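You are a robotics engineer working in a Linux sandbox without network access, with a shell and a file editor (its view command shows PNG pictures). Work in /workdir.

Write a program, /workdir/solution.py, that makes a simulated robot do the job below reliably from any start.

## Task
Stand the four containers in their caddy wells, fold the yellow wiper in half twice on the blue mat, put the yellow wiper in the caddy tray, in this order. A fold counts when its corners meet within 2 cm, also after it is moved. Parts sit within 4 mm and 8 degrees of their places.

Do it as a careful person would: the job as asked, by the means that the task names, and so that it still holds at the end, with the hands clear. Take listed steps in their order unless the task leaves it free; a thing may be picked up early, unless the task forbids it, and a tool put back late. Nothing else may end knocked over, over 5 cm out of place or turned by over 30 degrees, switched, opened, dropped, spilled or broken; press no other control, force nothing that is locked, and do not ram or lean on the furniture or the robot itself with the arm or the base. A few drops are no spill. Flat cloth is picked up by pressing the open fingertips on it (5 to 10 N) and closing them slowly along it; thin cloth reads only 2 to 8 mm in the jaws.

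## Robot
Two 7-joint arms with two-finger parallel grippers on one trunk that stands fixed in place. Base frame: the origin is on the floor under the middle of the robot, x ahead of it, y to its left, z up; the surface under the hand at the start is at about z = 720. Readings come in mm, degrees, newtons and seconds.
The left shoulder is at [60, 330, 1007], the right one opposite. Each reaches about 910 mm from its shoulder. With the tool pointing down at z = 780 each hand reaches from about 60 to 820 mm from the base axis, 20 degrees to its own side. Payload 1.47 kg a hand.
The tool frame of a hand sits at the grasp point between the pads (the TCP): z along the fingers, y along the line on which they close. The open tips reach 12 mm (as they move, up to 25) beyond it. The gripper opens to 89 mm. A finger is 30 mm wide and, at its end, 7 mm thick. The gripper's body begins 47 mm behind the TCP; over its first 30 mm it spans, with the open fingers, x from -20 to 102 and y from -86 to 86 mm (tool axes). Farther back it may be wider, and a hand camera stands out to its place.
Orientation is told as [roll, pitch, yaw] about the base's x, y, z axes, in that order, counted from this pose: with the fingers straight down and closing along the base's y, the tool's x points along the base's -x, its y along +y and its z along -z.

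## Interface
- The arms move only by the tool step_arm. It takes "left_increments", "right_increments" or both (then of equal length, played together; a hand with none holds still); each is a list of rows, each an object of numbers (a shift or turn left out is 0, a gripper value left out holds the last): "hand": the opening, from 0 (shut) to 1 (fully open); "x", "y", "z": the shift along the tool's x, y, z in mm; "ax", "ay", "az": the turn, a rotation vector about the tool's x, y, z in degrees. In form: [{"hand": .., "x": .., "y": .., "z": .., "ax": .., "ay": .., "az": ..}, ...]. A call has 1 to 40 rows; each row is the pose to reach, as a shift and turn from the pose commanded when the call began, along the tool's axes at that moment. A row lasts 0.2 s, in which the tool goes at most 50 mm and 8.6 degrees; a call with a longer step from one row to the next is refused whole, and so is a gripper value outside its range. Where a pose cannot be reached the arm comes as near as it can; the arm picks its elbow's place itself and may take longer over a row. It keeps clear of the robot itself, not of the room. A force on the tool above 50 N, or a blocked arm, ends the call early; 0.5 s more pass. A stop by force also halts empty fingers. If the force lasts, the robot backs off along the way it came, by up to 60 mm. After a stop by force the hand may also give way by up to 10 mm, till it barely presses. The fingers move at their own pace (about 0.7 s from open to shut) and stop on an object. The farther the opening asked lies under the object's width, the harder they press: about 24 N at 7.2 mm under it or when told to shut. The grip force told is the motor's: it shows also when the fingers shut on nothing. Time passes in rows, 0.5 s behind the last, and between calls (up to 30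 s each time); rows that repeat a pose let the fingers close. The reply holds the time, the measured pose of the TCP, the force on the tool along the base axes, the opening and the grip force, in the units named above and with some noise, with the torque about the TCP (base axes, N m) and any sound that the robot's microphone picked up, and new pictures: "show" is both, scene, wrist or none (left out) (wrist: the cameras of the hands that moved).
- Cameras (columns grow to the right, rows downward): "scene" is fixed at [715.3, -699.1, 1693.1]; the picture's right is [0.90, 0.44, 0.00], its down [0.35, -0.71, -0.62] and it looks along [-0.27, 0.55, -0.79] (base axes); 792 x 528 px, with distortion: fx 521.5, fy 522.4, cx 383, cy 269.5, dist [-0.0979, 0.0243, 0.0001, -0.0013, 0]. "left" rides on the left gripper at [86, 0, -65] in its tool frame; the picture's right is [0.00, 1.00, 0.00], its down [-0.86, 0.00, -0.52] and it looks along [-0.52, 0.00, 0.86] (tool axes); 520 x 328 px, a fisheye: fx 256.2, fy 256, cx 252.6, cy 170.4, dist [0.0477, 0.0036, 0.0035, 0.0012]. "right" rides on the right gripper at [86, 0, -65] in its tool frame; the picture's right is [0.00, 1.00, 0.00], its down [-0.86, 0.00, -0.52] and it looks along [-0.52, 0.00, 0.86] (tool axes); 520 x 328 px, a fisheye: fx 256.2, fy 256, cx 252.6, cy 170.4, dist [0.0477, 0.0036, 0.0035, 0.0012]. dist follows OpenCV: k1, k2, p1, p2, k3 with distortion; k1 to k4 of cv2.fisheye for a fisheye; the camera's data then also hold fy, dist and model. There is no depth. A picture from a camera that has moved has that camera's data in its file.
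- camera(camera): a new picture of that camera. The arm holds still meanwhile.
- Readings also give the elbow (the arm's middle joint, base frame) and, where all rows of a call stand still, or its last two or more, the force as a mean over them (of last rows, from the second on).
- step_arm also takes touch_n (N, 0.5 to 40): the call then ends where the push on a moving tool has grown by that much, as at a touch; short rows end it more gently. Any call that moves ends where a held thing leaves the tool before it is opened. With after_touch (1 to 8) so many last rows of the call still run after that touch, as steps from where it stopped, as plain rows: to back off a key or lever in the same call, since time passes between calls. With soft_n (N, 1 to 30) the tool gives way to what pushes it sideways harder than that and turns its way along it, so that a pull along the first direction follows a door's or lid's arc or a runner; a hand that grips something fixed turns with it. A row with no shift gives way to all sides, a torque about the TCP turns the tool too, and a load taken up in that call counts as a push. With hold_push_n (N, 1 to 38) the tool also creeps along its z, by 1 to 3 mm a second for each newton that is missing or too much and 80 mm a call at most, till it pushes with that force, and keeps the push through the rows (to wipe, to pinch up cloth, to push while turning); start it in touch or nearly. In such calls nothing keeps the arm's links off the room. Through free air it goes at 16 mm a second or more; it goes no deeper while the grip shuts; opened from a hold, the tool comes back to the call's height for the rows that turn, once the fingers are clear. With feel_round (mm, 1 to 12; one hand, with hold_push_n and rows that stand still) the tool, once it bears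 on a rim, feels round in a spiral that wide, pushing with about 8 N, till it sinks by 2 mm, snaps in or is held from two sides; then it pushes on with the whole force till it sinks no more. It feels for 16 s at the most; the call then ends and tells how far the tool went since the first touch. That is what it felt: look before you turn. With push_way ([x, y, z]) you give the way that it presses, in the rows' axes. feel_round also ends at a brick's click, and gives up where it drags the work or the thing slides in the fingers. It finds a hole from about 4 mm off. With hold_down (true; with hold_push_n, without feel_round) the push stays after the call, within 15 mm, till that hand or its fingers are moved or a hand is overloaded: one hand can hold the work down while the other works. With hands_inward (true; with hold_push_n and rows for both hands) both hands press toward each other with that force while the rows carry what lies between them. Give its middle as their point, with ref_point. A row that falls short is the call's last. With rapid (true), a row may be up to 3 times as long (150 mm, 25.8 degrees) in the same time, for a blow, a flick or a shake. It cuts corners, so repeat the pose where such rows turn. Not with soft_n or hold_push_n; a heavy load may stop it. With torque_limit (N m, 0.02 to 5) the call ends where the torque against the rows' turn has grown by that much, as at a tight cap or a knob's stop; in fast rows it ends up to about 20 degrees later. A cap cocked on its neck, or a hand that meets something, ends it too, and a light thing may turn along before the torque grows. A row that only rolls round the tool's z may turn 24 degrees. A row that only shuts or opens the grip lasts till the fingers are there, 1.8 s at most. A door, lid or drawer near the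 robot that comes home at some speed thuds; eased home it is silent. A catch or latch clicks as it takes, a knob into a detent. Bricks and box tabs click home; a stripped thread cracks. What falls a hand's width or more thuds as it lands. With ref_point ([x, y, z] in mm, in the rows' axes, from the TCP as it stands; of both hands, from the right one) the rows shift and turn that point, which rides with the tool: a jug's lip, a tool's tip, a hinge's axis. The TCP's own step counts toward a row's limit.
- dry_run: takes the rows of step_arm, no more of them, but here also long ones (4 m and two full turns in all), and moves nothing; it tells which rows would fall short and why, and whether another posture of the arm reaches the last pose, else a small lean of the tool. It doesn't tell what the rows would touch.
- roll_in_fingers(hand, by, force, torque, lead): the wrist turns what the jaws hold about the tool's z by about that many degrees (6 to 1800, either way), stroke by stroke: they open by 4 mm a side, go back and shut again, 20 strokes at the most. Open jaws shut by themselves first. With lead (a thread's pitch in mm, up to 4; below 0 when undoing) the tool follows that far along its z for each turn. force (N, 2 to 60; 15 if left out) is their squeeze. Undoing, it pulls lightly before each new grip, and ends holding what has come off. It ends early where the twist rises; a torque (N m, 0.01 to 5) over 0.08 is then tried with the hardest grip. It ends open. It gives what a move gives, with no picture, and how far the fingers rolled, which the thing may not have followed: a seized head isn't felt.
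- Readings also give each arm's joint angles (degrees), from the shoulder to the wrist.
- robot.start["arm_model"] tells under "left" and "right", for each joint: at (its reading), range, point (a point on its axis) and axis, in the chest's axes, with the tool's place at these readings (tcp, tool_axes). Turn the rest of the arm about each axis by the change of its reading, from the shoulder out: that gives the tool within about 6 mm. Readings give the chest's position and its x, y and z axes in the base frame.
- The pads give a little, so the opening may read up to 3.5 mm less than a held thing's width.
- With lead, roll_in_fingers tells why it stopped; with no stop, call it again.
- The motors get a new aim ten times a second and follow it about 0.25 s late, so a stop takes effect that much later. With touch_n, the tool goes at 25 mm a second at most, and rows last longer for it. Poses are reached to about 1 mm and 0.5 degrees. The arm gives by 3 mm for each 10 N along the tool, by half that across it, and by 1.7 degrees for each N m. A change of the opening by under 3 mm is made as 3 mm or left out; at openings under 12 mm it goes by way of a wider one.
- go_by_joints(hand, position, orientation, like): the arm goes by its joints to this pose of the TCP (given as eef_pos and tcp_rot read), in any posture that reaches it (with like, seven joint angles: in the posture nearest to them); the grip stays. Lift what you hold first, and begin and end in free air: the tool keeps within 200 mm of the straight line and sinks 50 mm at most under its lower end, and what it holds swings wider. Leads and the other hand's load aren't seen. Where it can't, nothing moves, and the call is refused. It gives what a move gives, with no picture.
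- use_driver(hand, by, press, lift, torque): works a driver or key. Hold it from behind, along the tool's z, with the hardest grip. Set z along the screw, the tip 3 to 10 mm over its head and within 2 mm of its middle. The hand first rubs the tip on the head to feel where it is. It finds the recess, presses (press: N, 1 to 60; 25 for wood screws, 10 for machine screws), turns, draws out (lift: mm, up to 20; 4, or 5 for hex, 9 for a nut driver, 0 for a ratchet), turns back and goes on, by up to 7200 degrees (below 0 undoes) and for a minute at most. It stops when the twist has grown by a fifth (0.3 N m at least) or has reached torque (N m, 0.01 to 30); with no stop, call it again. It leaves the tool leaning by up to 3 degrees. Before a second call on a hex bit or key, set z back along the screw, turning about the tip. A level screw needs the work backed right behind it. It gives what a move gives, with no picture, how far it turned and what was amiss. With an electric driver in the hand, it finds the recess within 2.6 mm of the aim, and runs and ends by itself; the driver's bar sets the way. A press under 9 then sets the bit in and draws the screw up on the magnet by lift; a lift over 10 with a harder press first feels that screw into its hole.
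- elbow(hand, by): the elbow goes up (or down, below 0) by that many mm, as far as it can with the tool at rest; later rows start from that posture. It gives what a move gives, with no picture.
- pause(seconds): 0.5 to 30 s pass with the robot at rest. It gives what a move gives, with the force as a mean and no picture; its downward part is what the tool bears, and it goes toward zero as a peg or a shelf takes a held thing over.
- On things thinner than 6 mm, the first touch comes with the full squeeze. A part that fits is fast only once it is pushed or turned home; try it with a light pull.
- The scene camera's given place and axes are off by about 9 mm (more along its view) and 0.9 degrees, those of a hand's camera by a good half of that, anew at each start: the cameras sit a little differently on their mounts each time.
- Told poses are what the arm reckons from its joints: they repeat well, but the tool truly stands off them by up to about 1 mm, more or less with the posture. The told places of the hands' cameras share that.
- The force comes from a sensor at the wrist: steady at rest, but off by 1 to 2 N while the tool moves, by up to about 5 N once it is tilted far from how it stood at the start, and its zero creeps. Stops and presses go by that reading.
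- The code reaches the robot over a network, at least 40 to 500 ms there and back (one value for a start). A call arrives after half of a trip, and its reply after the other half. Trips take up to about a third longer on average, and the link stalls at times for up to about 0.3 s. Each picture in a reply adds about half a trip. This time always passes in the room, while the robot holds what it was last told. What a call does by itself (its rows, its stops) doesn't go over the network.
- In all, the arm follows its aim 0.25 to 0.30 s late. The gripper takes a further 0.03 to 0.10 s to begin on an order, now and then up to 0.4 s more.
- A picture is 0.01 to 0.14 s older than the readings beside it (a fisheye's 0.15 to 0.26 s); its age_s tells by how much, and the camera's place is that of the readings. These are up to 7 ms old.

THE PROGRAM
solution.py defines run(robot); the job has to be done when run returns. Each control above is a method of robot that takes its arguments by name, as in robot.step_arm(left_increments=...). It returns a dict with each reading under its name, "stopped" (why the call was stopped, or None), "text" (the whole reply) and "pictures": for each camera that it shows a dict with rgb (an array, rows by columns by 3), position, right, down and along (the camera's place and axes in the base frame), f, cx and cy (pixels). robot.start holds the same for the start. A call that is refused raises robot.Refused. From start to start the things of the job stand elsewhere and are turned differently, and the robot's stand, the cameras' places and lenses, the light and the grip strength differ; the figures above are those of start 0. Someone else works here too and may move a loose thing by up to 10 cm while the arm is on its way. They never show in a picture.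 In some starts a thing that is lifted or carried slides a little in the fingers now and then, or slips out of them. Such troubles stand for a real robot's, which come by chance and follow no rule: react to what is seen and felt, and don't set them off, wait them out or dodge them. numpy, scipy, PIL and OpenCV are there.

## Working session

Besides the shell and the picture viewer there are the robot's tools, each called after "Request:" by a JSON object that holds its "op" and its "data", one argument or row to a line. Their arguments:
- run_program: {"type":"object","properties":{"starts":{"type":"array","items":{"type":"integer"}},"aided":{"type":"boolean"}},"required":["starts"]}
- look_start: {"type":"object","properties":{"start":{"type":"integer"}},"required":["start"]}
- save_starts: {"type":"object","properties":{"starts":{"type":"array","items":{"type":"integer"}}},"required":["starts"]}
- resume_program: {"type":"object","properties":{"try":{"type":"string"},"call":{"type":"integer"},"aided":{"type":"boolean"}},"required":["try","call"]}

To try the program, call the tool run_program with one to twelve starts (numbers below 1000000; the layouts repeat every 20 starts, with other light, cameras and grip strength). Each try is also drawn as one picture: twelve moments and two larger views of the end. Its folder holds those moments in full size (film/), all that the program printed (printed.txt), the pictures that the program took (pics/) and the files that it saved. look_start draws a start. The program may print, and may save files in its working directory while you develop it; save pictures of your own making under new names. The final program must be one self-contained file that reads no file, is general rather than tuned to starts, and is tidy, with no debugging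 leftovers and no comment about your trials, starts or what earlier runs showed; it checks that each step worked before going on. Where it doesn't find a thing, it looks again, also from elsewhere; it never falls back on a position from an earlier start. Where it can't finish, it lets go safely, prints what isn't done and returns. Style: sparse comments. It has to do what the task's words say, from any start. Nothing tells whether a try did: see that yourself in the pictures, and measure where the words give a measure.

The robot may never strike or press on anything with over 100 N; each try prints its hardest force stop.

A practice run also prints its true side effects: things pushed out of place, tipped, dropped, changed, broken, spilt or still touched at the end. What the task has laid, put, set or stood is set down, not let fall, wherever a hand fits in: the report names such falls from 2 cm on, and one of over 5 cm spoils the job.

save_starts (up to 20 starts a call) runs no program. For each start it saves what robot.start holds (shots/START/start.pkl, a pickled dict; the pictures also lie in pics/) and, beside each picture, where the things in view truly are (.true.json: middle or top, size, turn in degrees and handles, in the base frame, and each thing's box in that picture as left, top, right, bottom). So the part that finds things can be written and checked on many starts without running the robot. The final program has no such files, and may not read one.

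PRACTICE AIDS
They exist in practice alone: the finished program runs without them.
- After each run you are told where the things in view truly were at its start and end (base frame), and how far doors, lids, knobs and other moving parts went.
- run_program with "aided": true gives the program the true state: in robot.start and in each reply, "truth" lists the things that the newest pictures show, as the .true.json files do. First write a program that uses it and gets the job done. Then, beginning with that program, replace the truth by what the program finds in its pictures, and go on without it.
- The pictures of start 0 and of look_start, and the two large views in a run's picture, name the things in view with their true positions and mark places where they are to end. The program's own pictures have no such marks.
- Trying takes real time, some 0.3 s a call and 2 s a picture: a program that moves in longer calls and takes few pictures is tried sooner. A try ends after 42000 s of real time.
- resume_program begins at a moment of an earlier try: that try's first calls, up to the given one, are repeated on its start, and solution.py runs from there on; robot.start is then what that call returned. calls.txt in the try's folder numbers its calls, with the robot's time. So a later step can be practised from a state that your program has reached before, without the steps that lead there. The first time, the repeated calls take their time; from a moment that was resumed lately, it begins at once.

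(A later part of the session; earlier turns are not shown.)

```bash
cd /workdir && cat src/p3_bench.py
```

```text
# ---------------------------------------------------------------- the bench

TRAVEL_Z = 900.0
CONTAINER_TRIES = 9


def hand_boxes(opening, load=None):
    """The hand and its load as boxes in the tool frame (lower and upper corners, y mirrored)."""
    gap = opening / 2
    boxes = [[(-15, gap, -12), (15, gap + 12, 25)], [(-17, gap, -47), (17, gap + 34, -12)],
             [(-20, 0, -150), (20, 86, -47)], [(20, 0, -110), (102, 35, -47)], [(-55, 0, -260), (50, 50, -58)]]
    if load:
        boxes.append([(-0.85 * load.radius, 0, -20), (0.85 * load.radius, load.radius, load.grasp)])
    return np.array(boxes, float)


def container_points(container, foot, axis=UP):
    """Points all over a container."""
    side = unit(np.cross(axis, [0.0, 1.0, 0.0] if axis[2] > 0.5 else UP))
    ring = heading(np.arange(0, 360, 36)).T @ np.array([side, np.cross(axis, side)])
    body = 90 if container is RINSE else container.height
    rings = [(h, container.radius) for h in np.linspace(10, body, 5)] + [(container.height, 2.0), container.lid[:2]]
    return np.concatenate([foot + h * axis + r * ring for h, r in rings])


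class Bench:
    """What is known of the work place, and the looks that tell it."""

    def __init__(self, robot):
        self.robot = robot
        self.arms = Arms(robot)
        self.mounts = {h: np.zeros(6) for h in HANDS}
        self.middle = None
        self.caddy = None
        self.standing = {}
        self.lying = {}
        self.seated = set()
        self.heap = np.zeros((0, 2))

    def look(self, hand):
        reply = self.robot.camera(camera=hand)
        keep(hand, reply, self.mounts[hand])  #D
        return View(reply["pictures"][hand], self.mounts[hand])

    def look_from(self, poses, rise=True):
        if rise:
            self.arms.rise(poses, TRAVEL_Z)
        self.arms.move(poses, rest=2, opening=JAW_SPAN, speed=240)
        return {hand: self.look(hand) for hand in poses}

    def well(self, container):
        return self.caddy[:2] + turned(container.well, self.caddy[2])

    def survey(self, shift):
        """Calibrate the hand cameras and find the mat, the caddy and the things on the mat."""
        self.arms.park(HANDS)
        middle = 470 + shift
        for _ in range(2):
            over = middle
            first = self.look_from({h: view_pose([over + 50, 320 * SIDE[h]], 380, 180) for h in HANDS})
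            middle = find_mat(first.values())
            if abs(middle - over) < 55:
                break
        caddy, share = find_caddy(first["right"], [middle - 40, -320], (120, 220))
        if share < 0.4:
            raise Trouble("the caddy was not found")
        views = {h: [first[h]] for h in HANDS}
        for yaw in (90, 270):
            side = heading(yaw)
            seen = self.look_from({"left": view_pose([middle - 20, 300] - 40 * side, 340, yaw),
                                   "right": view_pose(caddy[:2] + [70, 0] - 25 * side, 260, yaw, 15)})
            for hand in HANDS:
                views[hand].append(seen[hand])
        self.mounts, self.middle, self.caddy = calibrate(views, middle, caddy)
        note("survey", self.mounts, self.middle, self.caddy)  #D
        self.note_containers(views["left"] + views["right"][:1], CONTAINERS, [self.middle, 250], (215, 450))
        self.note_heap([views["left"][0], views["right"][0]])

    def note_containers(self, views, containers, centre, half, least=0.6):
        found = []
        for container in containers:
            spot, fit = find_upright(views, container, centre, half)
            note("  see", container.name, spot, round(fit, 2), off(container, spot))  #D
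            if fit > least:
                self.standing[container] = spot
                self.lying.pop(container, None)
                found.append(container)
        return found

    def note_lying(self, view, container, centre, half, least=0.75):
        middle, angle, fit = find_lying([view], container, centre, half)
        note("  lying?", container.name, middle, angle, round(fit, 2), off(container, middle))  #D
        if fit > least:
            self.lying[container] = middle, angle
        return fit > least

    def note_heap(self, views):
        grid = plane_grid([self.middle, 0], (230, 450), 12.0)
        covered = sum(v.sample(colour_maps(v)["yellow"], lift(grid, MAT_Z + 15)) for v in views) > 0.6
        self.heap = grid[ndimage.binary_opening(covered, np.ones((2, 2)))]

    def obstacles(self, but=None):
        """Points on everything that stands on the mat."""
        found = [lift(self.heap, MAT_Z + 53), caddy_rims(self.caddy)[0]]
        found += [container_points(c, lift(spot, MAT_Z)) for c, spot in self.standing.items() if c is not but]
        found += [container_points(c, lift(self.well(c), CADDY_FLOOR)) for c in self.seated if c is not but]
        for container, (middle, angle) in self.lying.items():
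            if container is not but:
                foot = lift(middle - heading(angle) * container.height / 2, self.ground(middle) + container.radius)
                found.append(container_points(container, foot, lift(heading(angle), 0)))
        return np.concatenate(found)

    def in_tray(self, spot, margin=0.0):
        return np.all(np.abs(turned(spot - self.caddy[:2], -self.caddy[2])) < TRAY_HALF - margin, -1)

    def ground(self, spot):
        return CADDY_FLOOR if self.in_tray(spot) else MAT_Z

    def clearance(self, poses, opening, obstacles, load=None):
        """The gap that the hand keeps at each pose; a gap along the tool counts threefold."""
        poses = np.array(poses, float)
        axes = Rotation.from_euler("xyz", poses[:, :2:-1], degrees=True).as_matrix() * [-1, 1, -1]
        near = obstacles[norm(obstacles[:, None, :2] - poses[::4, :2]).min(1) < 260]
        local = (near - poses[:, None, :3]) @ axes
        local[..., 1] = np.abs(local[..., 1])
        least = np.full(len(poses), 100.0)
        for low, high in hand_boxes(opening, load):
            least = np.minimum(least, norm((local - np.clip(local, low, high)) * [1, 1, 3]).min(1, initial=100))
            corners = np.array(list(itertools.product((low[0], high[0]), (-high[1], high[1]), (low[2], high[2]))))
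            corners = corners @ axes.transpose(0, 2, 1) + poses[:, None, :3]
            least = np.minimum(least, (self.far_limit(corners[..., 2]) - corners[..., 0]).min(1))
        return least

    def far_limit(self, z):
        """What stands behind the mat leans away from it."""
        return self.middle + MAT_DEPTH / 2 + 8 + 0.33 * (z - MAT_Z)

    def on_mat(self, spot, margin):
        return np.abs(spot[..., 0] - self.middle) < MAT_DEPTH / 2 - margin


class Containers:
    """Stands the containers in their wells; what only the left hand reaches is first set down for the right."""

    def __init__(self, bench):
        self.bench, self.arms = bench, bench.arms
        self.gripped = None
        self.tries = dict.fromkeys(CONTAINERS, 0)
        self.lost = {c for c in CONTAINERS if c not in bench.standing}

    @staticmethod
    def opening(container):
        return min(2 * container.radius + 24, JAW_SPAN)

    def best_grasp(self, hand, container, spot, prefer):
        """The pose and clearance of the best grasp at a spot, or None where the hand does not reach."""
        poses = [Pose(*spot, MAT_Z + container.grasp, yaw) for yaw in np.arange(0, 360, 10.0)]
        poses = [p for p in poses if reachable(hand, p, turn=140) and reachable(hand, p._replace(z=TRAVEL_Z))]
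        if not poses:
            return None
        gaps = self.bench.clearance(poses, self.opening(container), self.bench.obstacles(container))
        best = np.argmax(np.minimum(gaps, 22) - 0.02 * np.abs(wrap(np.array([p.yaw for p in poses]) - prefer)))
        return poses[best], gaps[best]

    def choose_hand(self, container):
        """The right hand where it has a good grasp, else the hand with the better one."""
        spot = self.bench.standing[container]
        grasps = {h: self.best_grasp(h, container, spot, 270 if h == "right" else 180) for h in HANDS}
        options = [(min(g[1], 10) + (h == "right"), h) for h, g in grasps.items() if g]
        return max(options, default=(-100, "left"))

    def urgency(self, container):
        """Those that can be grasped come first, and of them the ones that stand in the way of the others."""
        ease = 5.5
        if container in self.bench.standing:
            ease = min(self.choose_hand(container)[0], 6) - self.bench.standing[container][1] / 2000
        return ease - self.tries[container] // 2

    def view_of(self, spot, yaw):
        """A view from beside a spot, by a hand that gets there."""
        options = [(h, view_pose(spot - 80 * heading(a), 330, a)) for a in (yaw, 180, 240, 120) for h in HANDS]
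        hand, pose = max(options, key=lambda o: min(reach_margin(*o), 30, 150 - abs(wrist_turn(*o))) + 5 * (o[1].yaw == yaw)
                         + SIDE[o[0]] * spot[1] / 1000)
        self.arms.park([OTHER[hand]])
        return self.bench.look_from({hand: within_reach(hand, pose)})[hand]

    def search(self, container):
        """Look for a container from more and more places, and from nearer by at whatever resembles it."""
        bench = self.bench
        last = bench.standing.pop(container, bench.lying.pop(container, [(0, 300)])[0])
        places = itertools.product(sorted((300, 60, -300, 500, -150), key=lambda y: abs(y - last[1])), (180, 250, 110))
        for y, yaw in sorted(places, key=lambda place: (place[1] // 70 + 1 + self.tries[container] // 2) % 3):
            centre = np.array([bench.middle - 40, y])
            view = self.view_of(centre, yaw)
            if self.is_seated(view, container):
                bench.seated.add(container)
                return
            spot, fit = max(find_upright([view], container, [bench.middle + 30, y], (250, 400)),
                            find_lying([view], container, [bench.middle + 30, y], (240, 330))[::2], key=lambda f: f[1])
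            if fit > 0.5:
                view = self.view_of(spot, 235 if yaw == 180 else 180)
                upright = find_upright([view], container, spot, 110)[1]
                if (bench.note_lying(view, container, spot, 110, max(0.75, upright + 0.1))
                        or bench.note_containers([view], [container], spot, 110)):
                    return
        raise Trouble(f"the {container.name} was not found")

    def is_seated(self, view, container):
        well = self.bench.well(container)
        spot, fit = find_upright([view], container._replace(bands=container.bands[1:]), well, 12, CADDY_FLOOR)
        note("  seated?", container.name, spot - well, round(fit, 2))  #D
        return fit > 0.6 and norm(spot - well) < 9

    def aim(self, hand, container):
        """Bring the open hand over the container, looking again on the way; gives the grasp."""
        bench, arms = self.bench, self.arms
        arms.park([OTHER[hand]])
        arms.rise([hand], TRAVEL_Z)
        for _ in range(4):
            known = bench.standing[container]
            prefer = (270 if hand == "right" else 180) + (0, -60, 40, -110)[self.tries[container] % 4]
            plan = self.best_grasp(hand, container, known, prefer)
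            if not plan:
                break
            grasp = plan[0]
            arms.rise([hand], TRAVEL_Z)
            arms.go({hand: grasp._replace(z=TRAVEL_Z)}, opening=JAW_SPAN, rest=2, speed=240)
            view = bench.look(hand)
            for other, spot in list(bench.standing.items()):
                if other is not container and norm(spot - known) < 220:
                    bench.note_containers([view], [other], spot, 110, least=0.85)
            spot, fit = find_upright([view], container, known, 120)
            note("  over", container.name, spot, round(fit, 2), off(container, spot))  #D
            if fit < (0.35 if norm(spot - known) < 8 else 0.6):
                break
            bench.standing[container] = spot
            if norm(spot - known) > 12:
                continue
            grasp = grasp._replace(x=spot[0], y=spot[1])
            gap = bench.clearance([grasp], self.opening(container), bench.obstacles(container))[0]
            if gap < min(4, plan[1] - 3):
                continue
            arms.go({hand: grasp._replace(z=MAT_Z + container.height + 30)}, opening=self.opening(container), rest=2)
            near = bench.look(hand)
            spot, fit = find_upright([near], container, grasp[:2], 16)
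            note("  near", container.name, spot, round(fit, 2), off(container, spot), "yaw", grasp.yaw, "gap", gap)  #D
            if norm(spot - grasp[:2]) < (8 if fit > 0.6 else 4) and fit > 0.35:
                bench.standing[container] = spot
                return grasp._replace(x=spot[0], y=spot[1])
        raise Trouble(f"the {container.name} is not where it was seen")

    def holds(self, hand, container):
        return abs(self.arms.width(hand) - 2 * container.radius + 2) < 4.5

    def bands(self, hand, container):
        """The colours down the near side of the held container, 1 mm apart."""
        position, axes = self.arms.frame(hand)
        ring = container.radius * heading(np.arange(-30, 31, 10)).T
        depths = np.arange(container.height) + container.grasp - container.height
        view = self.bench.look(hand)
        return np.log(view.sample(view.rgb, position + np.array([lift(ring, d) for d in depths]) @ axes.T).mean(1) + 15)

    def sag(self, hand, container):
        """How far the container has slid down in the fingers since they took it."""
        now, count = self.bands(hand, container), container.height - 50
        changes = [now[shift:shift + count] - self.gripped[:count] for shift in range(46)]
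        sag = np.argmin([np.abs(change - change.mean(0)).mean() for change in changes])
        note("  sag", sag)  #D
        return sag

    def pick(self, hand, container):
        grasp = self.aim(hand, container)
        self.arms.go({hand: grasp._replace(z=self.arms.pose(hand).z)})
        if self.arms.move({hand: grasp}, speed=25, touch_n=5):
            raise Trouble(f"the hand met something over the {container.name}")
        self.arms.grip([hand], 2 * container.radius - 9)
        note("  grip", hand, self.arms.width(hand), self.arms.read(hand, "gripper_force"), self.arms.read(hand, "force"))  #D
        if not self.holds(hand, container):
            raise Trouble(f"the {container.name} is not in the fingers")
        self.gripped = self.bands(hand, container)

    def route(self, hand, container, goal, heights):
        """The lowest and shortest clear way to a pose over the goal, as poses to pass."""
        start, obstacles = self.arms.pose(hand), self.bench.obstacles(container)
        yaws = np.array([start.yaw, wound(hand, goal).yaw])
        ends = np.array([start[:2], goal[:2]])
        vias = plane_grid([self.bench.middle, ends[:, 1].mean()], (180, 300), 30.0).reshape(-1, 2)
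        vias = np.vstack([ends.mean(0), vias[np.argsort(norm(vias - ends[0]) + norm(vias - ends[1]))[:120]]])
        for levels in sorted(itertools.combinations_with_replacement(heights + container.grasp, 2), key=max):
            first, last = (Pose(*p, z, yaw) for p, z, yaw in zip(ends, levels, yaws))
            if not (reachable(hand, first, 4) and reachable(hand, last, 4)):
                continue
            tight = self.bench.clearance([first, last], 2 * container.radius, obstacles, container).min()
            for via, turn in itertools.product(vias, (0.5, 1, 0)):
                corners = first, Pose(*via, last.z, first.yaw + turn * (last.yaw - first.yaw)), last
                poses = np.vstack([np.linspace(a, b, 16) for a, b in zip(corners, corners[1:])])
                if reachable(hand, corners[1], 4) and self.bench.clearance(
                        poses, 2 * container.radius, obstacles, container).min() > np.clip(tight - 2, 3, 14):
                    return corners
        raise Trouble(f"there is no clear way for the {container.name}")

    def carry(self, hand, container, goal, heights):
        way = self.route(hand, container, goal, heights)
        note("  route", np.round(way).tolist())  #D
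        for pose, speed in zip(way, (80, 160, 160)):
            self.arms.go({hand: pose}, speed=speed)
            self.bench.standing[container] = np.array(pose[:2])
            if not self.holds(hand, container) or pose is way[0] and self.sag(hand, container) > 12:
                raise Trouble(f"the {container.name} slipped")

    def free_spot(self, hand, container):
        """A clear place on the mat, near the hand, where the right hand can take the container."""
        bench, here = self.bench, np.array(self.arms.pose(hand)[:2])
        obstacles = bench.obstacles(container)
        spots = plane_grid([bench.middle, 0], (165, 330), 15.0).reshape(-1, 2)
        room = norm(spots[:, None] - obstacles[:, :2]).min(1) - container.radius
        room[bench.in_tray(spots)] = 0
        cost = norm(spots - here) + 0.5 * spots[:, 1] + 8 * np.maximum(70 - room, 0)
        for k in np.argsort(cost):
            taken = self.best_grasp("right", container, spots[k], 270) if room[k] > 20 else None
            if taken and taken[1] > 15 and reach_margin("right", taken[0]._replace(z=TRAVEL_Z)) > 30:
                put = self.best_grasp(hand, container, spots[k], self.arms.pose(hand).yaw)
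                if put and put[1] > 15:
                    return put[0]
        raise Trouble("there is no free place on the mat")

    def let_go(self, hand, container):
        self.arms.grip([hand], self.opening(container) - 8)
        self.arms.rise([hand], TRAVEL_Z, speed=150)

    def set_down(self, hand, container, spare=0.0):
        goal = self.free_spot(hand, container)
        self.carry(hand, container, goal, MAT_Z + spare + np.array([18, 62, 160]))
        if self.arms.pose(hand).z > goal.z + 50:
            self.arms.move({hand: goal._replace(z=goal.z + 45)}, speed=100)
        touched = self.arms.feel_down(hand, goal.z - 8, 3)
        note("  set", touched, self.arms.pose(hand).z - goal.z, self.arms.read(hand, "force"))  #D
        self.let_go(hand, container)

    def seat_pose(self, container):
        bench = self.bench
        poses = [Pose(*bench.well(container), CADDY_FLOOR + container.grasp, bench.caddy[2] + yaw) for yaw in (270, 90)]
        gaps = bench.clearance(poses, self.opening(container) - 8, bench.obstacles(container))
        return poses[int(gaps[0] < min(gaps[1], 8))]

    def check_caddy(self, view):
        caddy, share = fit_caddy([view], self.bench.caddy)
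        note("  caddy", caddy - self.bench.caddy, share)  #D
        if share < 0.25:
            caddy, share = find_caddy(view, self.bench.caddy[:2], 110)
        moved = share >= 0.3 and norm(caddy[:2] - self.bench.caddy[:2]) + 2.5 * abs(caddy[2] - self.bench.caddy[2]) > 2
        if moved:
            self.bench.caddy = caddy
        return moved

    def insert(self, container):
        """Lower the held container into its well; tells whether it went down to the floor."""
        arms = self.arms
        for _ in range(3):
            seat = self.seat_pose(container)
            self.carry("right", container, seat, WELL_TOP + np.array([32, 140]))
            if self.sag("right", container) > 4:
                return False
            arms.go({"right": seat._replace(z=seat.z + 55)}, speed=100, rest=2)
            if not self.check_caddy(self.bench.look("right")):
                break
        arms.feel_down("right", seat.z + 36, 3, 25)
        arms.move({"right": seat._replace(z=arms.pose("right").z)})
        touched = arms.move({"right": seat._replace(z=seat.z - 5)}, speed=14, touch_n=4)
        note("  down", bool(touched), np.array(arms.pose("right")) - seat, arms.read("right", "force"))  #D
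        for radius in (4, 8, None):
            if not self.holds("right", container):
                raise Trouble(f"the {container.name} slipped")
            short = arms.pose("right").z - seat.z
            if short < 14 or short - self.sag("right", container) < 14:
                return True
            if radius:
                arms.send({"right": [{"z": 0.0}] * 2}, hold_push_n=8, feel_round=radius)
                note("  feel", np.array(arms.pose("right")) - seat, arms.state["text"][-300:])  #D
        return False

    def raising(self, container, middle, angle):
        """Poses that take a lying container with a slanted hand, turn it upright and set it down."""
        ground = self.bench.ground(middle)
        length = min(0.57 * container.height, 62) + 31 - container.radius
        take = Pose(*(middle + heading(angle) * (length - container.height / 2)), ground + 31, angle, 45)
        high = take._replace(z=ground + length + 30)
        return [take, high, high._replace(pitch=0), high._replace(pitch=-45), take._replace(z=ground + length, pitch=-45)]

    def can_raise(self, hand, container, middle, angle):
        bench, poses = self.bench, self.raising(container, middle, angle)
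        return (not bench.in_tray(middle, -60) and bench.on_mat(np.array(poses[0][:2]), 45)
                and all(reachable(hand, p, 30, 125) for p in poses + [poses[0]._replace(z=TRAVEL_Z)])
                and bench.clearance(poses, JAW_SPAN, bench.obstacles(container)).min() > 15)

    def look_at_lying(self, container):
        """The hand that reaches the lying container, and its grasp from above after a look from there."""
        bench = self.bench
        for _ in range(3):
            middle, angle = bench.lying[container]
            options = [(h, within_reach(h, Pose(*middle, bench.ground(middle) + 28, angle + turn), 178))
                       for h in HANDS for turn in (0, 180)]
            options = [(h, p._replace(z=p.z + 0.4 * norm(p[4:]))) for h, p in options if reachable(h, p, 0) and norm(p[4:]) < 17]
            if not options:
                break
            gaps = bench.clearance([p for _, p in options], self.opening(container), bench.obstacles(container))
            ease = [0.02 * reach_margin(h, p) - abs(p.roll) - 0.3 * abs(p.pitch) for h, p in options]
            hand, grasp = options[np.argmax(np.minimum(gaps, 15) + ease)]
            self.arms.park([OTHER[hand]])
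            view = bench.look_from({hand: within_reach(hand, grasp._replace(z=TRAVEL_Z))})[hand]
            if not bench.note_lying(view, container, middle, 120):
                break
            seen, heads = bench.lying[container]
            if norm(seen - middle) < 15 and abs(wrap(heads - angle)) < 15:
                return hand, Pose(*(grasp[:2] + seen - middle), grasp.z, grasp.yaw + wrap(heads - angle), *grasp[4:])
        raise Trouble(f"the {container.name} cannot be taken where it lies")

    def take_lying(self, hand, container, grasp):
        self.arms.go({hand: within_reach(hand, grasp._replace(z=TRAVEL_Z))}, opening=self.opening(container))
        self.arms.go({hand: grasp._replace(z=grasp.z + 70)}, speed=120)
        self.arms.feel_down(hand, grasp.z, 5, 25)
        self.arms.grip([hand], 2 * container.radius - 9)
        if not self.holds(hand, container):
            raise Trouble(f"the {container.name} is not in the fingers")

    def lay_for_raising(self, hand, container, grasp):
        """Move a lying container to where a slanted hand has room for it."""
        bench = self.bench
        middle, angle = bench.lying[container]
        spots = plane_grid([bench.middle, 0], (150, 510), 30.0).reshape(-1, 2)
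        spots = spots[norm(spots[:, None] - bench.obstacles(container)[:, :2]).min(1) > 95]
        for spot, heads in itertools.product(spots[np.argsort(norm(spots - middle))], (90, 270, 135, 225, 180)):
            goal = Pose(*spot, grasp.z + MAT_Z - bench.ground(middle), grasp.yaw + heads - angle, *grasp[4:])
            if (reachable(hand, goal) and reachable(hand, goal._replace(z=TRAVEL_Z), 25)
                    and self.can_raise(hand, container, spot, heads)):
                break
        else:
            raise Trouble(f"there is no room to stand the {container.name} up")
        self.take_lying(hand, container, grasp)
        for pose in (self.arms.pose(hand)._replace(z=TRAVEL_Z), goal._replace(z=TRAVEL_Z), goal._replace(z=goal.z + 25)):
            self.arms.go({hand: within_reach(hand, pose, 170)}, speed=130)
        self.arms.feel_down(hand, goal.z - 3, 3)
        self.let_go(hand, container)
        bench.lying[container] = spot, heads

    def stand_up(self, container):
        bench, arms = self.bench, self.arms
        for _ in range(3):
            hand, grasp = self.look_at_lying(container)
            hands = [h for h in (hand, *HANDS) if self.can_raise(h, container, *bench.lying[container])]
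            if hands:
                break
            self.lay_for_raising(hand, container, grasp)
        else:
            raise Trouble(f"the {container.name} cannot be stood up")
        hand = hands[0]
        take, *turn, put = self.raising(container, *bench.lying[container])
        arms.park([OTHER[hand]])
        self.take_lying(hand, container, take)
        for pose in turn:
            arms.go({hand: pose}, speed=80)
        arms.feel_down(hand, put.z - 10, 3)
        arms.grip([hand], self.opening(container))
        arms.move({hand: Pose(*(put[:2] - 60 * heading(put.yaw)), put.z + 60, *put[3:])}, speed=80)
        arms.park([hand])
        del bench.lying[container]
        bench.standing[container] = put[:2] + (31 - container.radius) * heading(put.yaw)

    def stand(self, container):
        bench = self.bench
        if self.choose_hand(container)[1] == "left":
            self.pick("left", container)
            self.set_down("left", container)
        self.pick("right", container)
        if not self.insert(container):
            self.gripped = self.bands("right", container)
            self.set_down("right", container, 30)
            raise Trouble(f"the {container.name} did not go into its well")
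        self.let_go("right", container)
        bench.standing.pop(container)
        bench.seated.add(container)

    def confirm(self):
        """Look at the wells, from a second side too where a container does not show."""
        bench = self.bench
        doubtful = set(bench.seated)
        for spot, yaw in (((0, 10), 270), ((20, -40), 90), ((190, 0), 180)):
            if doubtful:
                pose = view_pose(bench.caddy[:2] + turned(spot, bench.caddy[2]), 370, yaw, 15)
                view = bench.look_from({"right": pose})["right"]
                self.check_caddy(view)
                doubtful = {c for c in doubtful if not self.is_seated(view, c)}
        bench.seated -= doubtful

    def empty_hands(self):
        """Set down what a hand still holds, where it is, and come clear."""
        arms = self.arms
        for hand in HANDS:
            if arms.width(hand) > 15 and arms.read(hand, "gripper_force") > 5:
                arms.feel_down(hand, MAT_Z + 28, 3, 25)
            arms.grip([hand], min(arms.width(hand) + 18, JAW_SPAN))
        arms.rise(HANDS, TRAVEL_Z, speed=100)

    def run(self):
        bench, tries = self.bench, self.tries
        while True:
            left = [c for c in CONTAINERS if c not in bench.seated and tries[c] < CONTAINER_TRIES]
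            if not left:
                self.confirm()
                self.lost = {c for c in CONTAINERS if c not in bench.seated and tries[c] < CONTAINER_TRIES}
                if not self.lost:
                    return
                continue
            container = left[0]
            try:
                for container in [c for c in left if c in self.lost]:
                    self.search(container)
                    self.lost.remove(container)
                container = max(left, key=self.urgency)
                note("STAND", container.name, self.arms.state["t"])  #D
                if container in bench.lying:
                    self.stand_up(container)
                if container in bench.standing:
                    self.stand(container)
                tries[container] += 1
            except Trouble as trouble:
                note("TROUBLE", str(trouble)[:90], np.array(self.arms.pose("left")), np.array(self.arms.pose("right")), self.arms.state["t"])  #D
                tries[container] += 1
                self.lost.add(container)
                self.empty_hands()
```

```bash
cd /workdir && diff dev/src_116/p4_cloth.py src/p4_cloth.py | head -220; cat dev/sum.py; cat dev/cm.py; ls dev
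```

```text
109c109
<     def reach_down(self, poses, opening):
---
>     def reach_down(self, poses, opening, travel=TRAVEL_Z):
112c112
<         over = {h: p._replace(z=TRAVEL_Z) for h, p in poses.items()}
---
>         over = {h: p._replace(z=travel) for h, p in poses.items()}
116c116,117
<         arms.rise(poses, TRAVEL_Z)
---
>         arms.rise(poses, travel)
>         arms.raise_elbows()
117a119
>         arms.raise_elbows()
122,123c124,125
<         """Press the fingertips down and close them slowly."""
<         arms = self.arms
---
>         """Close the fingers slowly, pressing them down with this force."""
>         arms, options = self.arms, {"hold_push_n": push} if push else {}
127c129
<             if not arms.send({h: [{"hand": min(float(w) / JAW_SPAN, 1.0)} for w in ramp] for h in hands}, hold_push_n=push):
---
>             if not arms.send({h: [{"hand": min(float(w) / JAW_SPAN, 1.0)} for w in ramp] for h in hands}, **options):
210,211c212,213
<         found = [Hold(c.tip, bearing(-c.legs.sum(0)), 18, c.quality + 0.4 * (c.tip[0] < points[:, 0].min() + 25))
<                  for c in outline.corners()]
---
>         found = [Hold(c.tip, bearing(-c.legs.sum(0)), 10 if c.quality > 0.7 else 15,
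>                       c.quality + 0.4 * (c.tip[0] < points[:, 0].min() + 25)) for c in outline.corners()]
213c215
<         return found + [Hold(p, out, 24, 0.0) for p, out in zip(points[::30], normals[::30])
---
>         return found + [Hold(p, out, 15, 0.0) for p, out in zip(points[::30], normals[::30])
218c220
<         spot = hold.tip - (hold.depth + 6 * self.misses) * heading(hold.out)
---
>         spot = hold.tip - (hold.depth + 4 * self.misses) * heading(hold.out)
251,252c253,255
<         self.wiper.reach_down({hand: pose}, PINCH_OPENING)
<         self.wiper.press([hand], 7)
---
>         with suppress(Trouble):
>             self.wiper.reach_down({hand: pose}, min(30 + 7 * self.misses, PINCH_OPENING), 840 if self.holding else TRAVEL_Z)
>             self.wiper.press([hand], 7)
293c296,297
<         end = start._replace(x=min(wiper.near_edge + 325, 725), height=20)
---
>         end = start._replace(x=min(wiper.near_edge + 325, 725 - np.clip(hang.gap - 280, 0, 70)), height=20)
>         self.arms.raise_elbows(self.holding)
313c317,318
<         spot = np.array([wiper.near_edge + 150, self.arms.pose(anchor).y - 240 * SIDE[anchor]])
---
>         spot = np.array([max(wiper.near_edge + 160, 420), self.arms.pose(anchor).y - 240 * SIDE[anchor]])
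>         self.arms.raise_elbows()
332c337
<         flat = np.all(np.abs(norm(np.subtract(*ends)) - CLOTH + 8) < (12, 20))
---
>         flat = np.all(np.abs(norm(np.subtract(*ends)) - (283, 274)) < (17, 34))
409,421c414,415
<     def off_middle(self, turn):
<         """How far the middle between the strip's open corners lies beyond the left fingers."""
<         tip = fingertips(self.arms.pose("left"))[:2]
<         grid = plane_grid([0, 0], (185, 70), 1.0)
<         points = grid[is_cloth(self.wiper.bench.look("left"), lift(tip + turned(grid, turn), MAT_Z + 2)) > 0]
<         if len(points) < 3000:
<             raise Trouble("the wiper is not where it was laid")
<         corners = points[(points @ heading(np.array([50, 130]))).argmax(0)]
<         tell("off_middle %s true %s" % (corners[:, 0], along_true(tip, turn)))  #D
<         return corners[:, 0].mean()
< 
<     def pinch_ridge(self, pose, turn):
<         """Close the left hand on the open end of the ridge, so that both halves are equally long."""
---
>     def pinch_ridge(self, pose):
>         """Close the left hand on the ridge's open end; without pressing if it can, since that shifts the layers."""
423,429c417,421
<         for opening, limit in ((44, 3), (32, 4.5), (32, 6)):
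<             arms.go({"left": pose._replace(z=800)}, opening=opening, rest=2)
<             pose = Pose(*(pose[:2] + np.clip(self.off_middle(turn), -15, 15) * heading(turn)), *pose[2:])
<             arms.go({"left": pose._replace(z=790)})
<             arms.go({"left": pose}, speed=60)
<             self.wiper.press(["left"], 5)
<             if abs(self.off_middle(turn)) < limit and 3.2 < arms.width("left") < 5 + limit:
---
>         for opening, push in ((40, 0), (44, 5), (56, 7)):
>             arms.go({"left": pose._replace(z=800)}, opening=opening)
>             arms.go({"left": pose._replace(z=pose.z - 3)}, speed=60)
>             self.wiper.press(["left"], push)
>             if arms.width("left") > ONE_LAYER + 0.3:
431,432c423,424
<             arms.grip(["left"], 32)
<         raise Trouble("the fingers did not get both layers in the middle")
---
>             arms.grip(["left"], 22)
>         raise Trouble("the fingers did not get both layers")
438c430
<         take = Pair(*(middle - 1.5 * heading(turn + 90)), turn + 90, size[1] - 37, 8, 180, 0)
---
>         take = Pair(*middle, turn + 90, 114, 8, 180, 0, splay=1)
440a433
>         spans("strip", turn)  #D
444,445c437,451
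<         self.raise_ridge(right, heading(take.line))
<         self.pinch_ridge(left, turn)
---
>         arms.raise_elbows()
>         if variant() == "A":
>             for z in (800, left.z):
>                 arms.go({"left": left._replace(z=z), "right": right._replace(z=z)}, opening=44, speed=120)
>             wiper.press(HANDS, 7)
>             if min(arms.width(h) for h in HANDS) < ONE_LAYER + 0.3:
>                 spans("thin", turn)
>                 arms.grip(HANDS, 44); arms.rise(HANDS, 800)
>                 self.raise_ridge(right, heading(take.line))
>                 self.pinch_ridge(left)
>         else:
>             self.raise_ridge(right, heading(take.line))
>             spans("ridge", turn)  #D
>             self.pinch_ridge(left)
>         wiper.bench.look("left"); spans("pinched v%d" % _D["n"], wiper.pair().line - 90, fingertips(arms.pose("left"))[:2], False)  #D
450d455
<         peek("fold hang")  #D
466a472
>         arms.raise_elbows(["left"])
468,472c474,477
<             arms.go({"left": at_edge(ahead, height, lean)}, speed=speed, opening=0)
<         wiper.bench.look("left"); tell("bent %s lean %d" % (arms.read("left", "force"), lean))  #D
<         left, right = (arms.pose(h) for h in HANDS)
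<         arms.go({"left": left._replace(y=left.y - 85), "right": within_reach("right", right._replace(x=right.x + 90, y=right.y - 85))},
<                 speed=50)
---
>             arms.move({"left": at_edge(ahead, height, lean)}, speed=speed, opening=0)
>         left, right = (arms.pose(h)._replace(y=arms.pose(h).y - 85) for h in HANDS)
>         arms.move({"left": left, "right": within_reach("right", right._replace(x=right.x + 90))}, speed=50)
>         wiper.draw("right", [right._replace(x=right.x + 130)], 60)
510,520d514
<     def gather(self, fan):
<         """Push the corners together from both sides, and lift them a little so that the layers follow."""
<         opening = min(fan + 50, JAW_SPAN)
<         pose = self.at_tip(9, 1 - 7 * (opening > 80))
<         if not self.wiper.can_touch("left", pose, opening):
<             raise Trouble("the wiper's corners cannot be reached")
<         self.wiper.pinch({"left": pose}, opening, 4)
<         self.wiper.draw("left", [self.at_tip(3, 45), self.at_tip(-3, 3)], 60)
<         self.arms.grip(["left"], 50)
<         self.arms.rise(["left"], 800)
< 
531,532c525,526
<         for limit in (12, 13, 14, 15):
<             if np.hypot(fan, curl) < limit or fan > 65:
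---
>         for limit in (12, 14):
>             if np.hypot(fan, curl) < limit or fan > 16:
534,536d527
<             if fan > max(curl, 9):
<                 self.gather(fan)
<                 self.measure("left")  #D
573c564
<             if packet.is_square() and packet.tidy() and packet.is_square() and packet.store():
---
>             if packet.is_square() and packet.tidy() and go_on(0) and packet.is_square() and packet.store() and go_on(1):
import sys,glob,re
for d in sorted(glob.glob('/workdir/runs/%s_start*'%sys.argv[1]),key=lambda d:int(d.split('start')[-1])):
    s=d.split('start')[-1]
    if len(sys.argv)>2 and s not in sys.argv[2:]: continue
    L=open(d+'/log.txt').read().split('\n'); out='== %s:'%s; cloth=False
    for l in L:
        w=l.split()
        if not w: continue
        if w[0]=='CLOTH': cloth=True; out+=' seated %s t%s near%d\n'%(w[1],w[2][:-3],float(w[3])-205)
        elif w[0]=='TROUBLE': out+=' !(%s)'%' '.join(w[1:])[:60].split('[')[0]
        elif w[0] in('CRASH','RESULT','REDO','PASSED'): out+=' '+l[:200]+('\n' if w[0]=='REDO' else '')
        elif w[0]=='SHORT': out+=' <%s>'%l[8:110]
        elif not cloth: continue
        elif w[0]=='ROUND': out+=' |'
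        elif w[0]=='HOLD': m=re.search(r'(\S+) span .* true (.*)',l); t=re.findall(r'\d+',m[2]); out+=' %s q%s c%s'%(w[1][0],m[1][:3],'%s:%s'%tuple(t[:2]) if t else '')
        elif w[0]=='press': out+=' w'+','.join(re.findall(r'\(([\d.-]+),',l))
        elif w[0]=='stretch': out+=' g'+w[1][:-3]
        elif w[0]=='midline?': out+=' m'+'/'.join('%d'%float(x) for x in re.findall(r'[\d.]+',l)[:3])
        elif w[0]=='FLAT': out+=' FLAT t%s\n'%w[1][:-3]
        elif w[0] in('LOCAL','VARIANT'): out+=' '+' '.join(w[1:])
        elif w[0]=='PACKET': out+='\n  P'+l.split('size')[1].replace(' ','',0).replace(', ',',').replace('diagonal','d')
        elif w[0]=='MEASURE': out+='\n  M '+' '.join(w[1:]).replace(', ',',')
    print(out)
import sys,glob,cv2,numpy as np
# cm.py size pattern [pattern..] : one row of cloth top views per run folder
S=int(sys.argv[1]); rows=[]
for pat in sys.argv[2:]:
    pat,_,sl=pat.partition('@')
    for d in sorted(glob.glob('/workdir/runs/'+pat+('' if 'start' in pat else '_*'))):
        f=sorted(glob.glob(d+'/c*.png'))
        if sl: f=eval('f['+sl+']')
        ims=[cv2.resize(cv2.imread(x),(S,S),interpolation=cv2.INTER_AREA) for x in f]
        n=1560//S
        for i in range(0,len(ims),n):
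            r=np.hstack((ims[i:i+n]+[ims[0]*0]*n)[:n]); cv2.putText(r,d.split('start')[-1],(3,S-5),0,.5,(255,0,255),2); rows.append(r)
im=np.vstack(rows); w=np.flatnonzero(im.any((0,2))).max()+1
cv2.imwrite('/workdir/dev/m.png',im[:,:w])
L.py
cm.py
cu.py
dbg.py
e1.py
e10.py
e11.py
e12.py
e13.py
e14.py
e2.py
e3.py
e4.py
e5.py
e6.py
e7.py
e8.py
e9.py
edit.py
edit116.py
geo.py
jw.py
lib0.py
m.png
m1.py
m2.py
m3.py
m4.py
m5.py
m6.py
m7.py
m8.py
mock.py
mont.py
p4_old.py
p4_v2.py
pm.py
s1.py
sheet.py
sheet_left_0.png
sheet_left_10.png
sheet_right_0.png
sheet_right_10.png
sheet_scene_0.png
sheet_scene_12.png
sheet_scene_16.png
sheet_scene_4.png
sheet_scene_8.png
sm.py
src_112
src_115
src_116
sum.py
t1.py
t2.py
t3.py
t4.py
t5.py
t6.py
t_sag.py
tf.py
tr.py
vm.py
x1.py
x2.py
zm.py
```

```bash
cd /workdir && for d in runs/123_start* runs/116_start*; do echo "== $d"; grep -B3 -A6 "^FLAT" $d/log.txt | grep -E "T v|midline|FLAT|fold hang|rect" | cut -c1-200; done; nproc; free -g
```

```text
== runs/123_start0
  T v67 round [[324,-19,722],[622,-32,721],[634,253,736],[348,274,721]] d [298,286,287,294,413,411] 0.98
  midline? 292.61 [289.3 288.8] [482.7 118.5  85.7 261.3   8.  180.  180.    0.    0. ]
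FLAT 635.70
  T fold hang [[465,-31,738],[466,-26,738],[508,260,742],[500,255,743]] d [5,289,9,288,294,283] 0.08
  T v68 second [[290,128,725],[290,127,722],[581,187,721],[577,186,724]] d [3,297,5,293,297,293] 0.51
  rect [450.6  86.3] 11.81 [295.  147.5]
== runs/123_start1
  T v52 round [[310,32,729],[303,326,728],[541,334,730],[556,53,744]] d [294,238,282,247,380,373] 0.86
  midline? 294.56 [284.3 279. ] [454.8 186.7  91.2 256.3   8.  180.  180.    0.    0. ]
FLAT 636.30
  T fold hang [[438,40,740],[436,329,742],[465,335,742],[476,45,743]] d [289,30,290,38,296,287] 0.08
  T v53 second [[244,73,736],[527,133,736],[529,139,721],[240,75,721]] d [289,16,296,16,293,293] 0.51
  rect [400.3  36. ] 12.71 [295. 145.]
== runs/123_start12
== runs/123_start13
  T v55 round [[738,196,737],[696,-82,740],[451,-61,721],[498,232,721]] d [281,247,297,243,386,372] 0.89
  midline? 292.68 [286.7 285.3] [622.   63.1  80.8 258.7   8.  180.  180.    0.    0. ]
FLAT 476.10
  T fold hang [[661,208,739],[626,-71,749],[597,-83,738],[652,205,735]] d [281,33,293,10,298,278] 0.08
  T v56 second [[734,263,724],[444,202,721],[444,201,726],[731,263,725]] d [296,5,294,3,297,293] 0.52
  rect [602.9 160.8] 11.87 [295.5 145. ]
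== runs/123_start14
  T v54 round [[547,275,750],[566,-8,729],[365,-47,721],[307,246,721]] d [284,205,299,243,371,363] 0.82
  T v55 round [[547,275,750],[566,-8,729],[365,-47,721],[307,246,721]] d [284,205,299,243,371,363] 0.82
  midline? 293.93 [279.  281.4] [482.3 124.3 101.5 251.    8.  180.  180.    0.    0. ]
FLAT 356.40
  T fold hang [[466,271,742],[525,-17,742],[510,-18,739],[455,272,740]] d [294,15,295,11,292,297] 0.07
  T v56 second [[529,236,723],[238,175,721],[243,175,723],[533,236,724]] d [297,5,296,4,292,301] 0.52
  rect [399.6 135. ] 11.86 [297.  144.5]
  T v64 round [[495,156,721],[528,423,721],[314,409,724],[363,115,722]] d [269,214,298,138,311,349] 0.78
  midline? 296.77 [285.6 281.7] [485.  283.5  99.5 257.6   8.  180.  180.    0.    0. ]
FLAT 571.70
  T fold hang [[502,140,739],[458,408,745],[441,429,745],[492,142,738]] d [272,27,292,10,295,268] 0.12
  T v65 second [[237,170,722],[521,237,722],[537,236,728],[247,177,727]] d [292,17,296,13,307,281] 0.51
  rect [399.9 138.3] 13.48 [301.  143.5]
== runs/123_start19
  T v49 round [[296,309,729],[546,329,739],[548,43,738],[321,15,721]] d [251,286,229,295,367,387] 0.89
  midline? 292.17 [286.5 286.5] [456.8 174.7  95.2 258.5   8.  180.  180.    0.    0. ]
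FLAT 432.10
  T fold hang [[445,317,740],[470,323,750],[492,31,742],[462,30,738]] d [28,293,30,288,290,293] 0.10
  T v50 second [[529,137,731],[529,138,721],[238,73,725],[244,76,724]] d [10,298,7,292,298,292] 0.52
  rect [400.7  36.7] 11.87 [298.  147.5]
  T v58 round [[374,396,721],[309,109,721],[563,46,742],[484,321,722]] d [294,263,287,133,398,275] 0.80
  midline? 294.75 [289.5 268.5] [486.4 220.7  77.2 261.5   8.  180.  180.    0.    0. ]
FLAT 678.00
  T fold hang [[510,366,745],[481,79,741],[511,72,752],[539,329,881]] d [288,33,289,144,294,292] 0.19
  T v59 second [[531,134,721],[242,79,721],[250,81,721],[536,8,721]] d [294,8,295,126,286,302] 0.50
  rect [401.2  36.4] 11.65 [293.5 142.5]
== runs/123_start2
  T v65 round [[424,232,721],[383,-60,721],[670,-96,730],[651,178,735]] d [295,289,275,234,410,359] 0.92
  midline? 292.78 [285.3 277.1] [551.1  66.1  82.  257.3   8.  180.  180.    0.    0. ]
FLAT 775.10
  T fold hang [[565,212,741],[536,-77,739],[539,-82,741],[591,204,747]] d [290,6,291,28,295,286] 0.09
  T v66 second [[632,160,724],[345,103,724],[339,96,721],[628,159,721]] d [293,10,296,5,300,289] 0.51
  rect [501.6  60.3] 11.57 [299.  145.5]
== runs/123_start3
== runs/123_start5
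  T v71 round [[616,-100,729],[629,186,731],[344,212,722],[337,-83,721]] d [286,286,295,280,414,397] 0.93
  midline? 293.23 [280.8 275.1] [488.1  59.8  88.4 252.8   8.  180.  180.    0.    0. ]
FLAT 716.90
  T fold hang [[485,-93,740],[503,202,744],[493,204,738],[479,-85,740]] d [296,12,289,10,297,288] 0.08
  T v72 second [[286,72,721],[576,135,721],[583,138,723],[295,78,724]] d [297,8,294,11,304,287] 0.51
  rect [449.7  39.8] 11.30 [299. 146.]
== runs/123_start7
== runs/123_start8
  T v62 round [[521,393,741],[294,251,723],[458,5,721],[649,223,721]] d [268,296,290,214,394,356] 0.80
  T v63 round [[521,393,741],[294,251,723],[458,5,721],[649,223,721]] d [268,296,290,214,394,356] 0.80
  midline? 294.79 [273.9 250.6] [497.  213.7 122.8 245.9   8.  180.  180.    0.    0. ]
FLAT 565.20
  T fold hang [[420,332,755],[425,317,721],[588,99,740],[584,135,771]] d [37,273,48,257,288,247] 0.14
  T v64 second [[514,168,725],[503,199,722],[222,111,722],[292,44,724]] d [33,294,97,254,298,262] 0.53
  rect [388.   82.7] 16.16 [290. 157.]
== runs/123_start9
== runs/116_start0
== runs/116_start1
== runs/116_start12
  T v54 round [[698,181,725],[690,-103,738],[451,-86,721],[487,209,721]] d [284,240,297,213,364,373] 0.84
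  midline? 293.60 [283.4 278.2] [616.9  44.   83.  255.4   8.  180.  180.    0.    0. ]
FLAT 388.10
  T fold hang [[652,186,741],[609,-103,742],[601,-102,736],[642,186,738]] d [292,10,291,10,293,291] 0.07
  T v55 second [[680,214,721],[389,150,721],[392,152,722],[680,214,723]] d [298,4,295,2,295,298] 0.52
  rect [551.5 112.7] 12.24 [296.  145.5]
== runs/116_start13
== runs/116_start14
  T v54 round [[577,291,756],[515,17,723],[314,13,721],[340,310,722]] d [283,201,298,240,384,341] 0.85
  T v55 round [[577,291,756],[515,17,723],[314,13,721],[340,310,722]] d [283,201,298,240,384,341] 0.85
  midline? 294.76 [284.5 284.2] [475.  150.2  84.8 256.5   8.  180.  180.    0.    0. ]
FLAT 360.20
  T fold hang [[514,293,746],[490,12,749],[472,1,741],[485,297,740]] d [282,23,296,30,295,285] 0.09
  T v56 second [[532,238,721],[240,179,721],[240,179,723],[530,237,728]] d [298,2,296,7,298,296] 0.52
  rect [399.8 137.6] 11.66 [295.  146.5]
== runs/116_start19
== runs/116_start2
== runs/116_start3
== runs/116_start5
== runs/116_start7
== runs/116_start8
== runs/116_start9
  T v52 round [[611,-46,721],[626,238,743],[356,282,722],[316,-14,721]] d [285,274,299,297,415,400] 0.98
  midline? 295.92 [289.4 287.6] [483.6 115.1  82.3 261.4   8.  180.  180.    0.    0. ]
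FLAT 446.80
  T fold hang [[471,-34,741],[519,253,752],[499,261,739],[469,-34,739]] d [291,25,297,3,296,292] 0.08
  T v53 second [[288,123,727],[577,188,721],[580,188,726],[291,129,727]] d [296,6,295,7,299,292] 0.52
  rect [448.4  87.3] 11.91 [298.  146.5]
2
               total        used        free      shared  buff/cache   available
Mem:               3           0           3           0           0           3
Swap:              0           0           0
```

```bash
cd /workdir && cat > dev/pick.py <<'E'
import sys,cv2,numpy as np
S=int(sys.argv[1]); ims=[]
for a in sys.argv[2:]:
    r,ns=a.split(':')
    for n in ns.split(','):
        im=cv2.resize(cv2.imread('/workdir/runs/%s/c%03d.png'%(r,int(n))),(S,S),interpolation=cv2.INTER_AREA)
        cv2.putText(im,r,(3,S-5),0,.5,(255,0,255),2); ims.append(im)
n=1560//S
rows=[np.hstack((ims[i:i+n]+[ims[0]*0]*n)[:n]) for i in range(0,len(ims),n)]
cv2.imwrite('/workdir/dev/m.png',np.vstack(rows))
E
python3 dev/pick.py 310 123_start0:67 123_start1:52 123_start13:55 123_start14:55,64 123_start19:49,58,59 123_start2:65 123_start5:71 123_start8:63,64 116_start12:54 116_start14:55 116_start9:52
```

```text
(no output)
```

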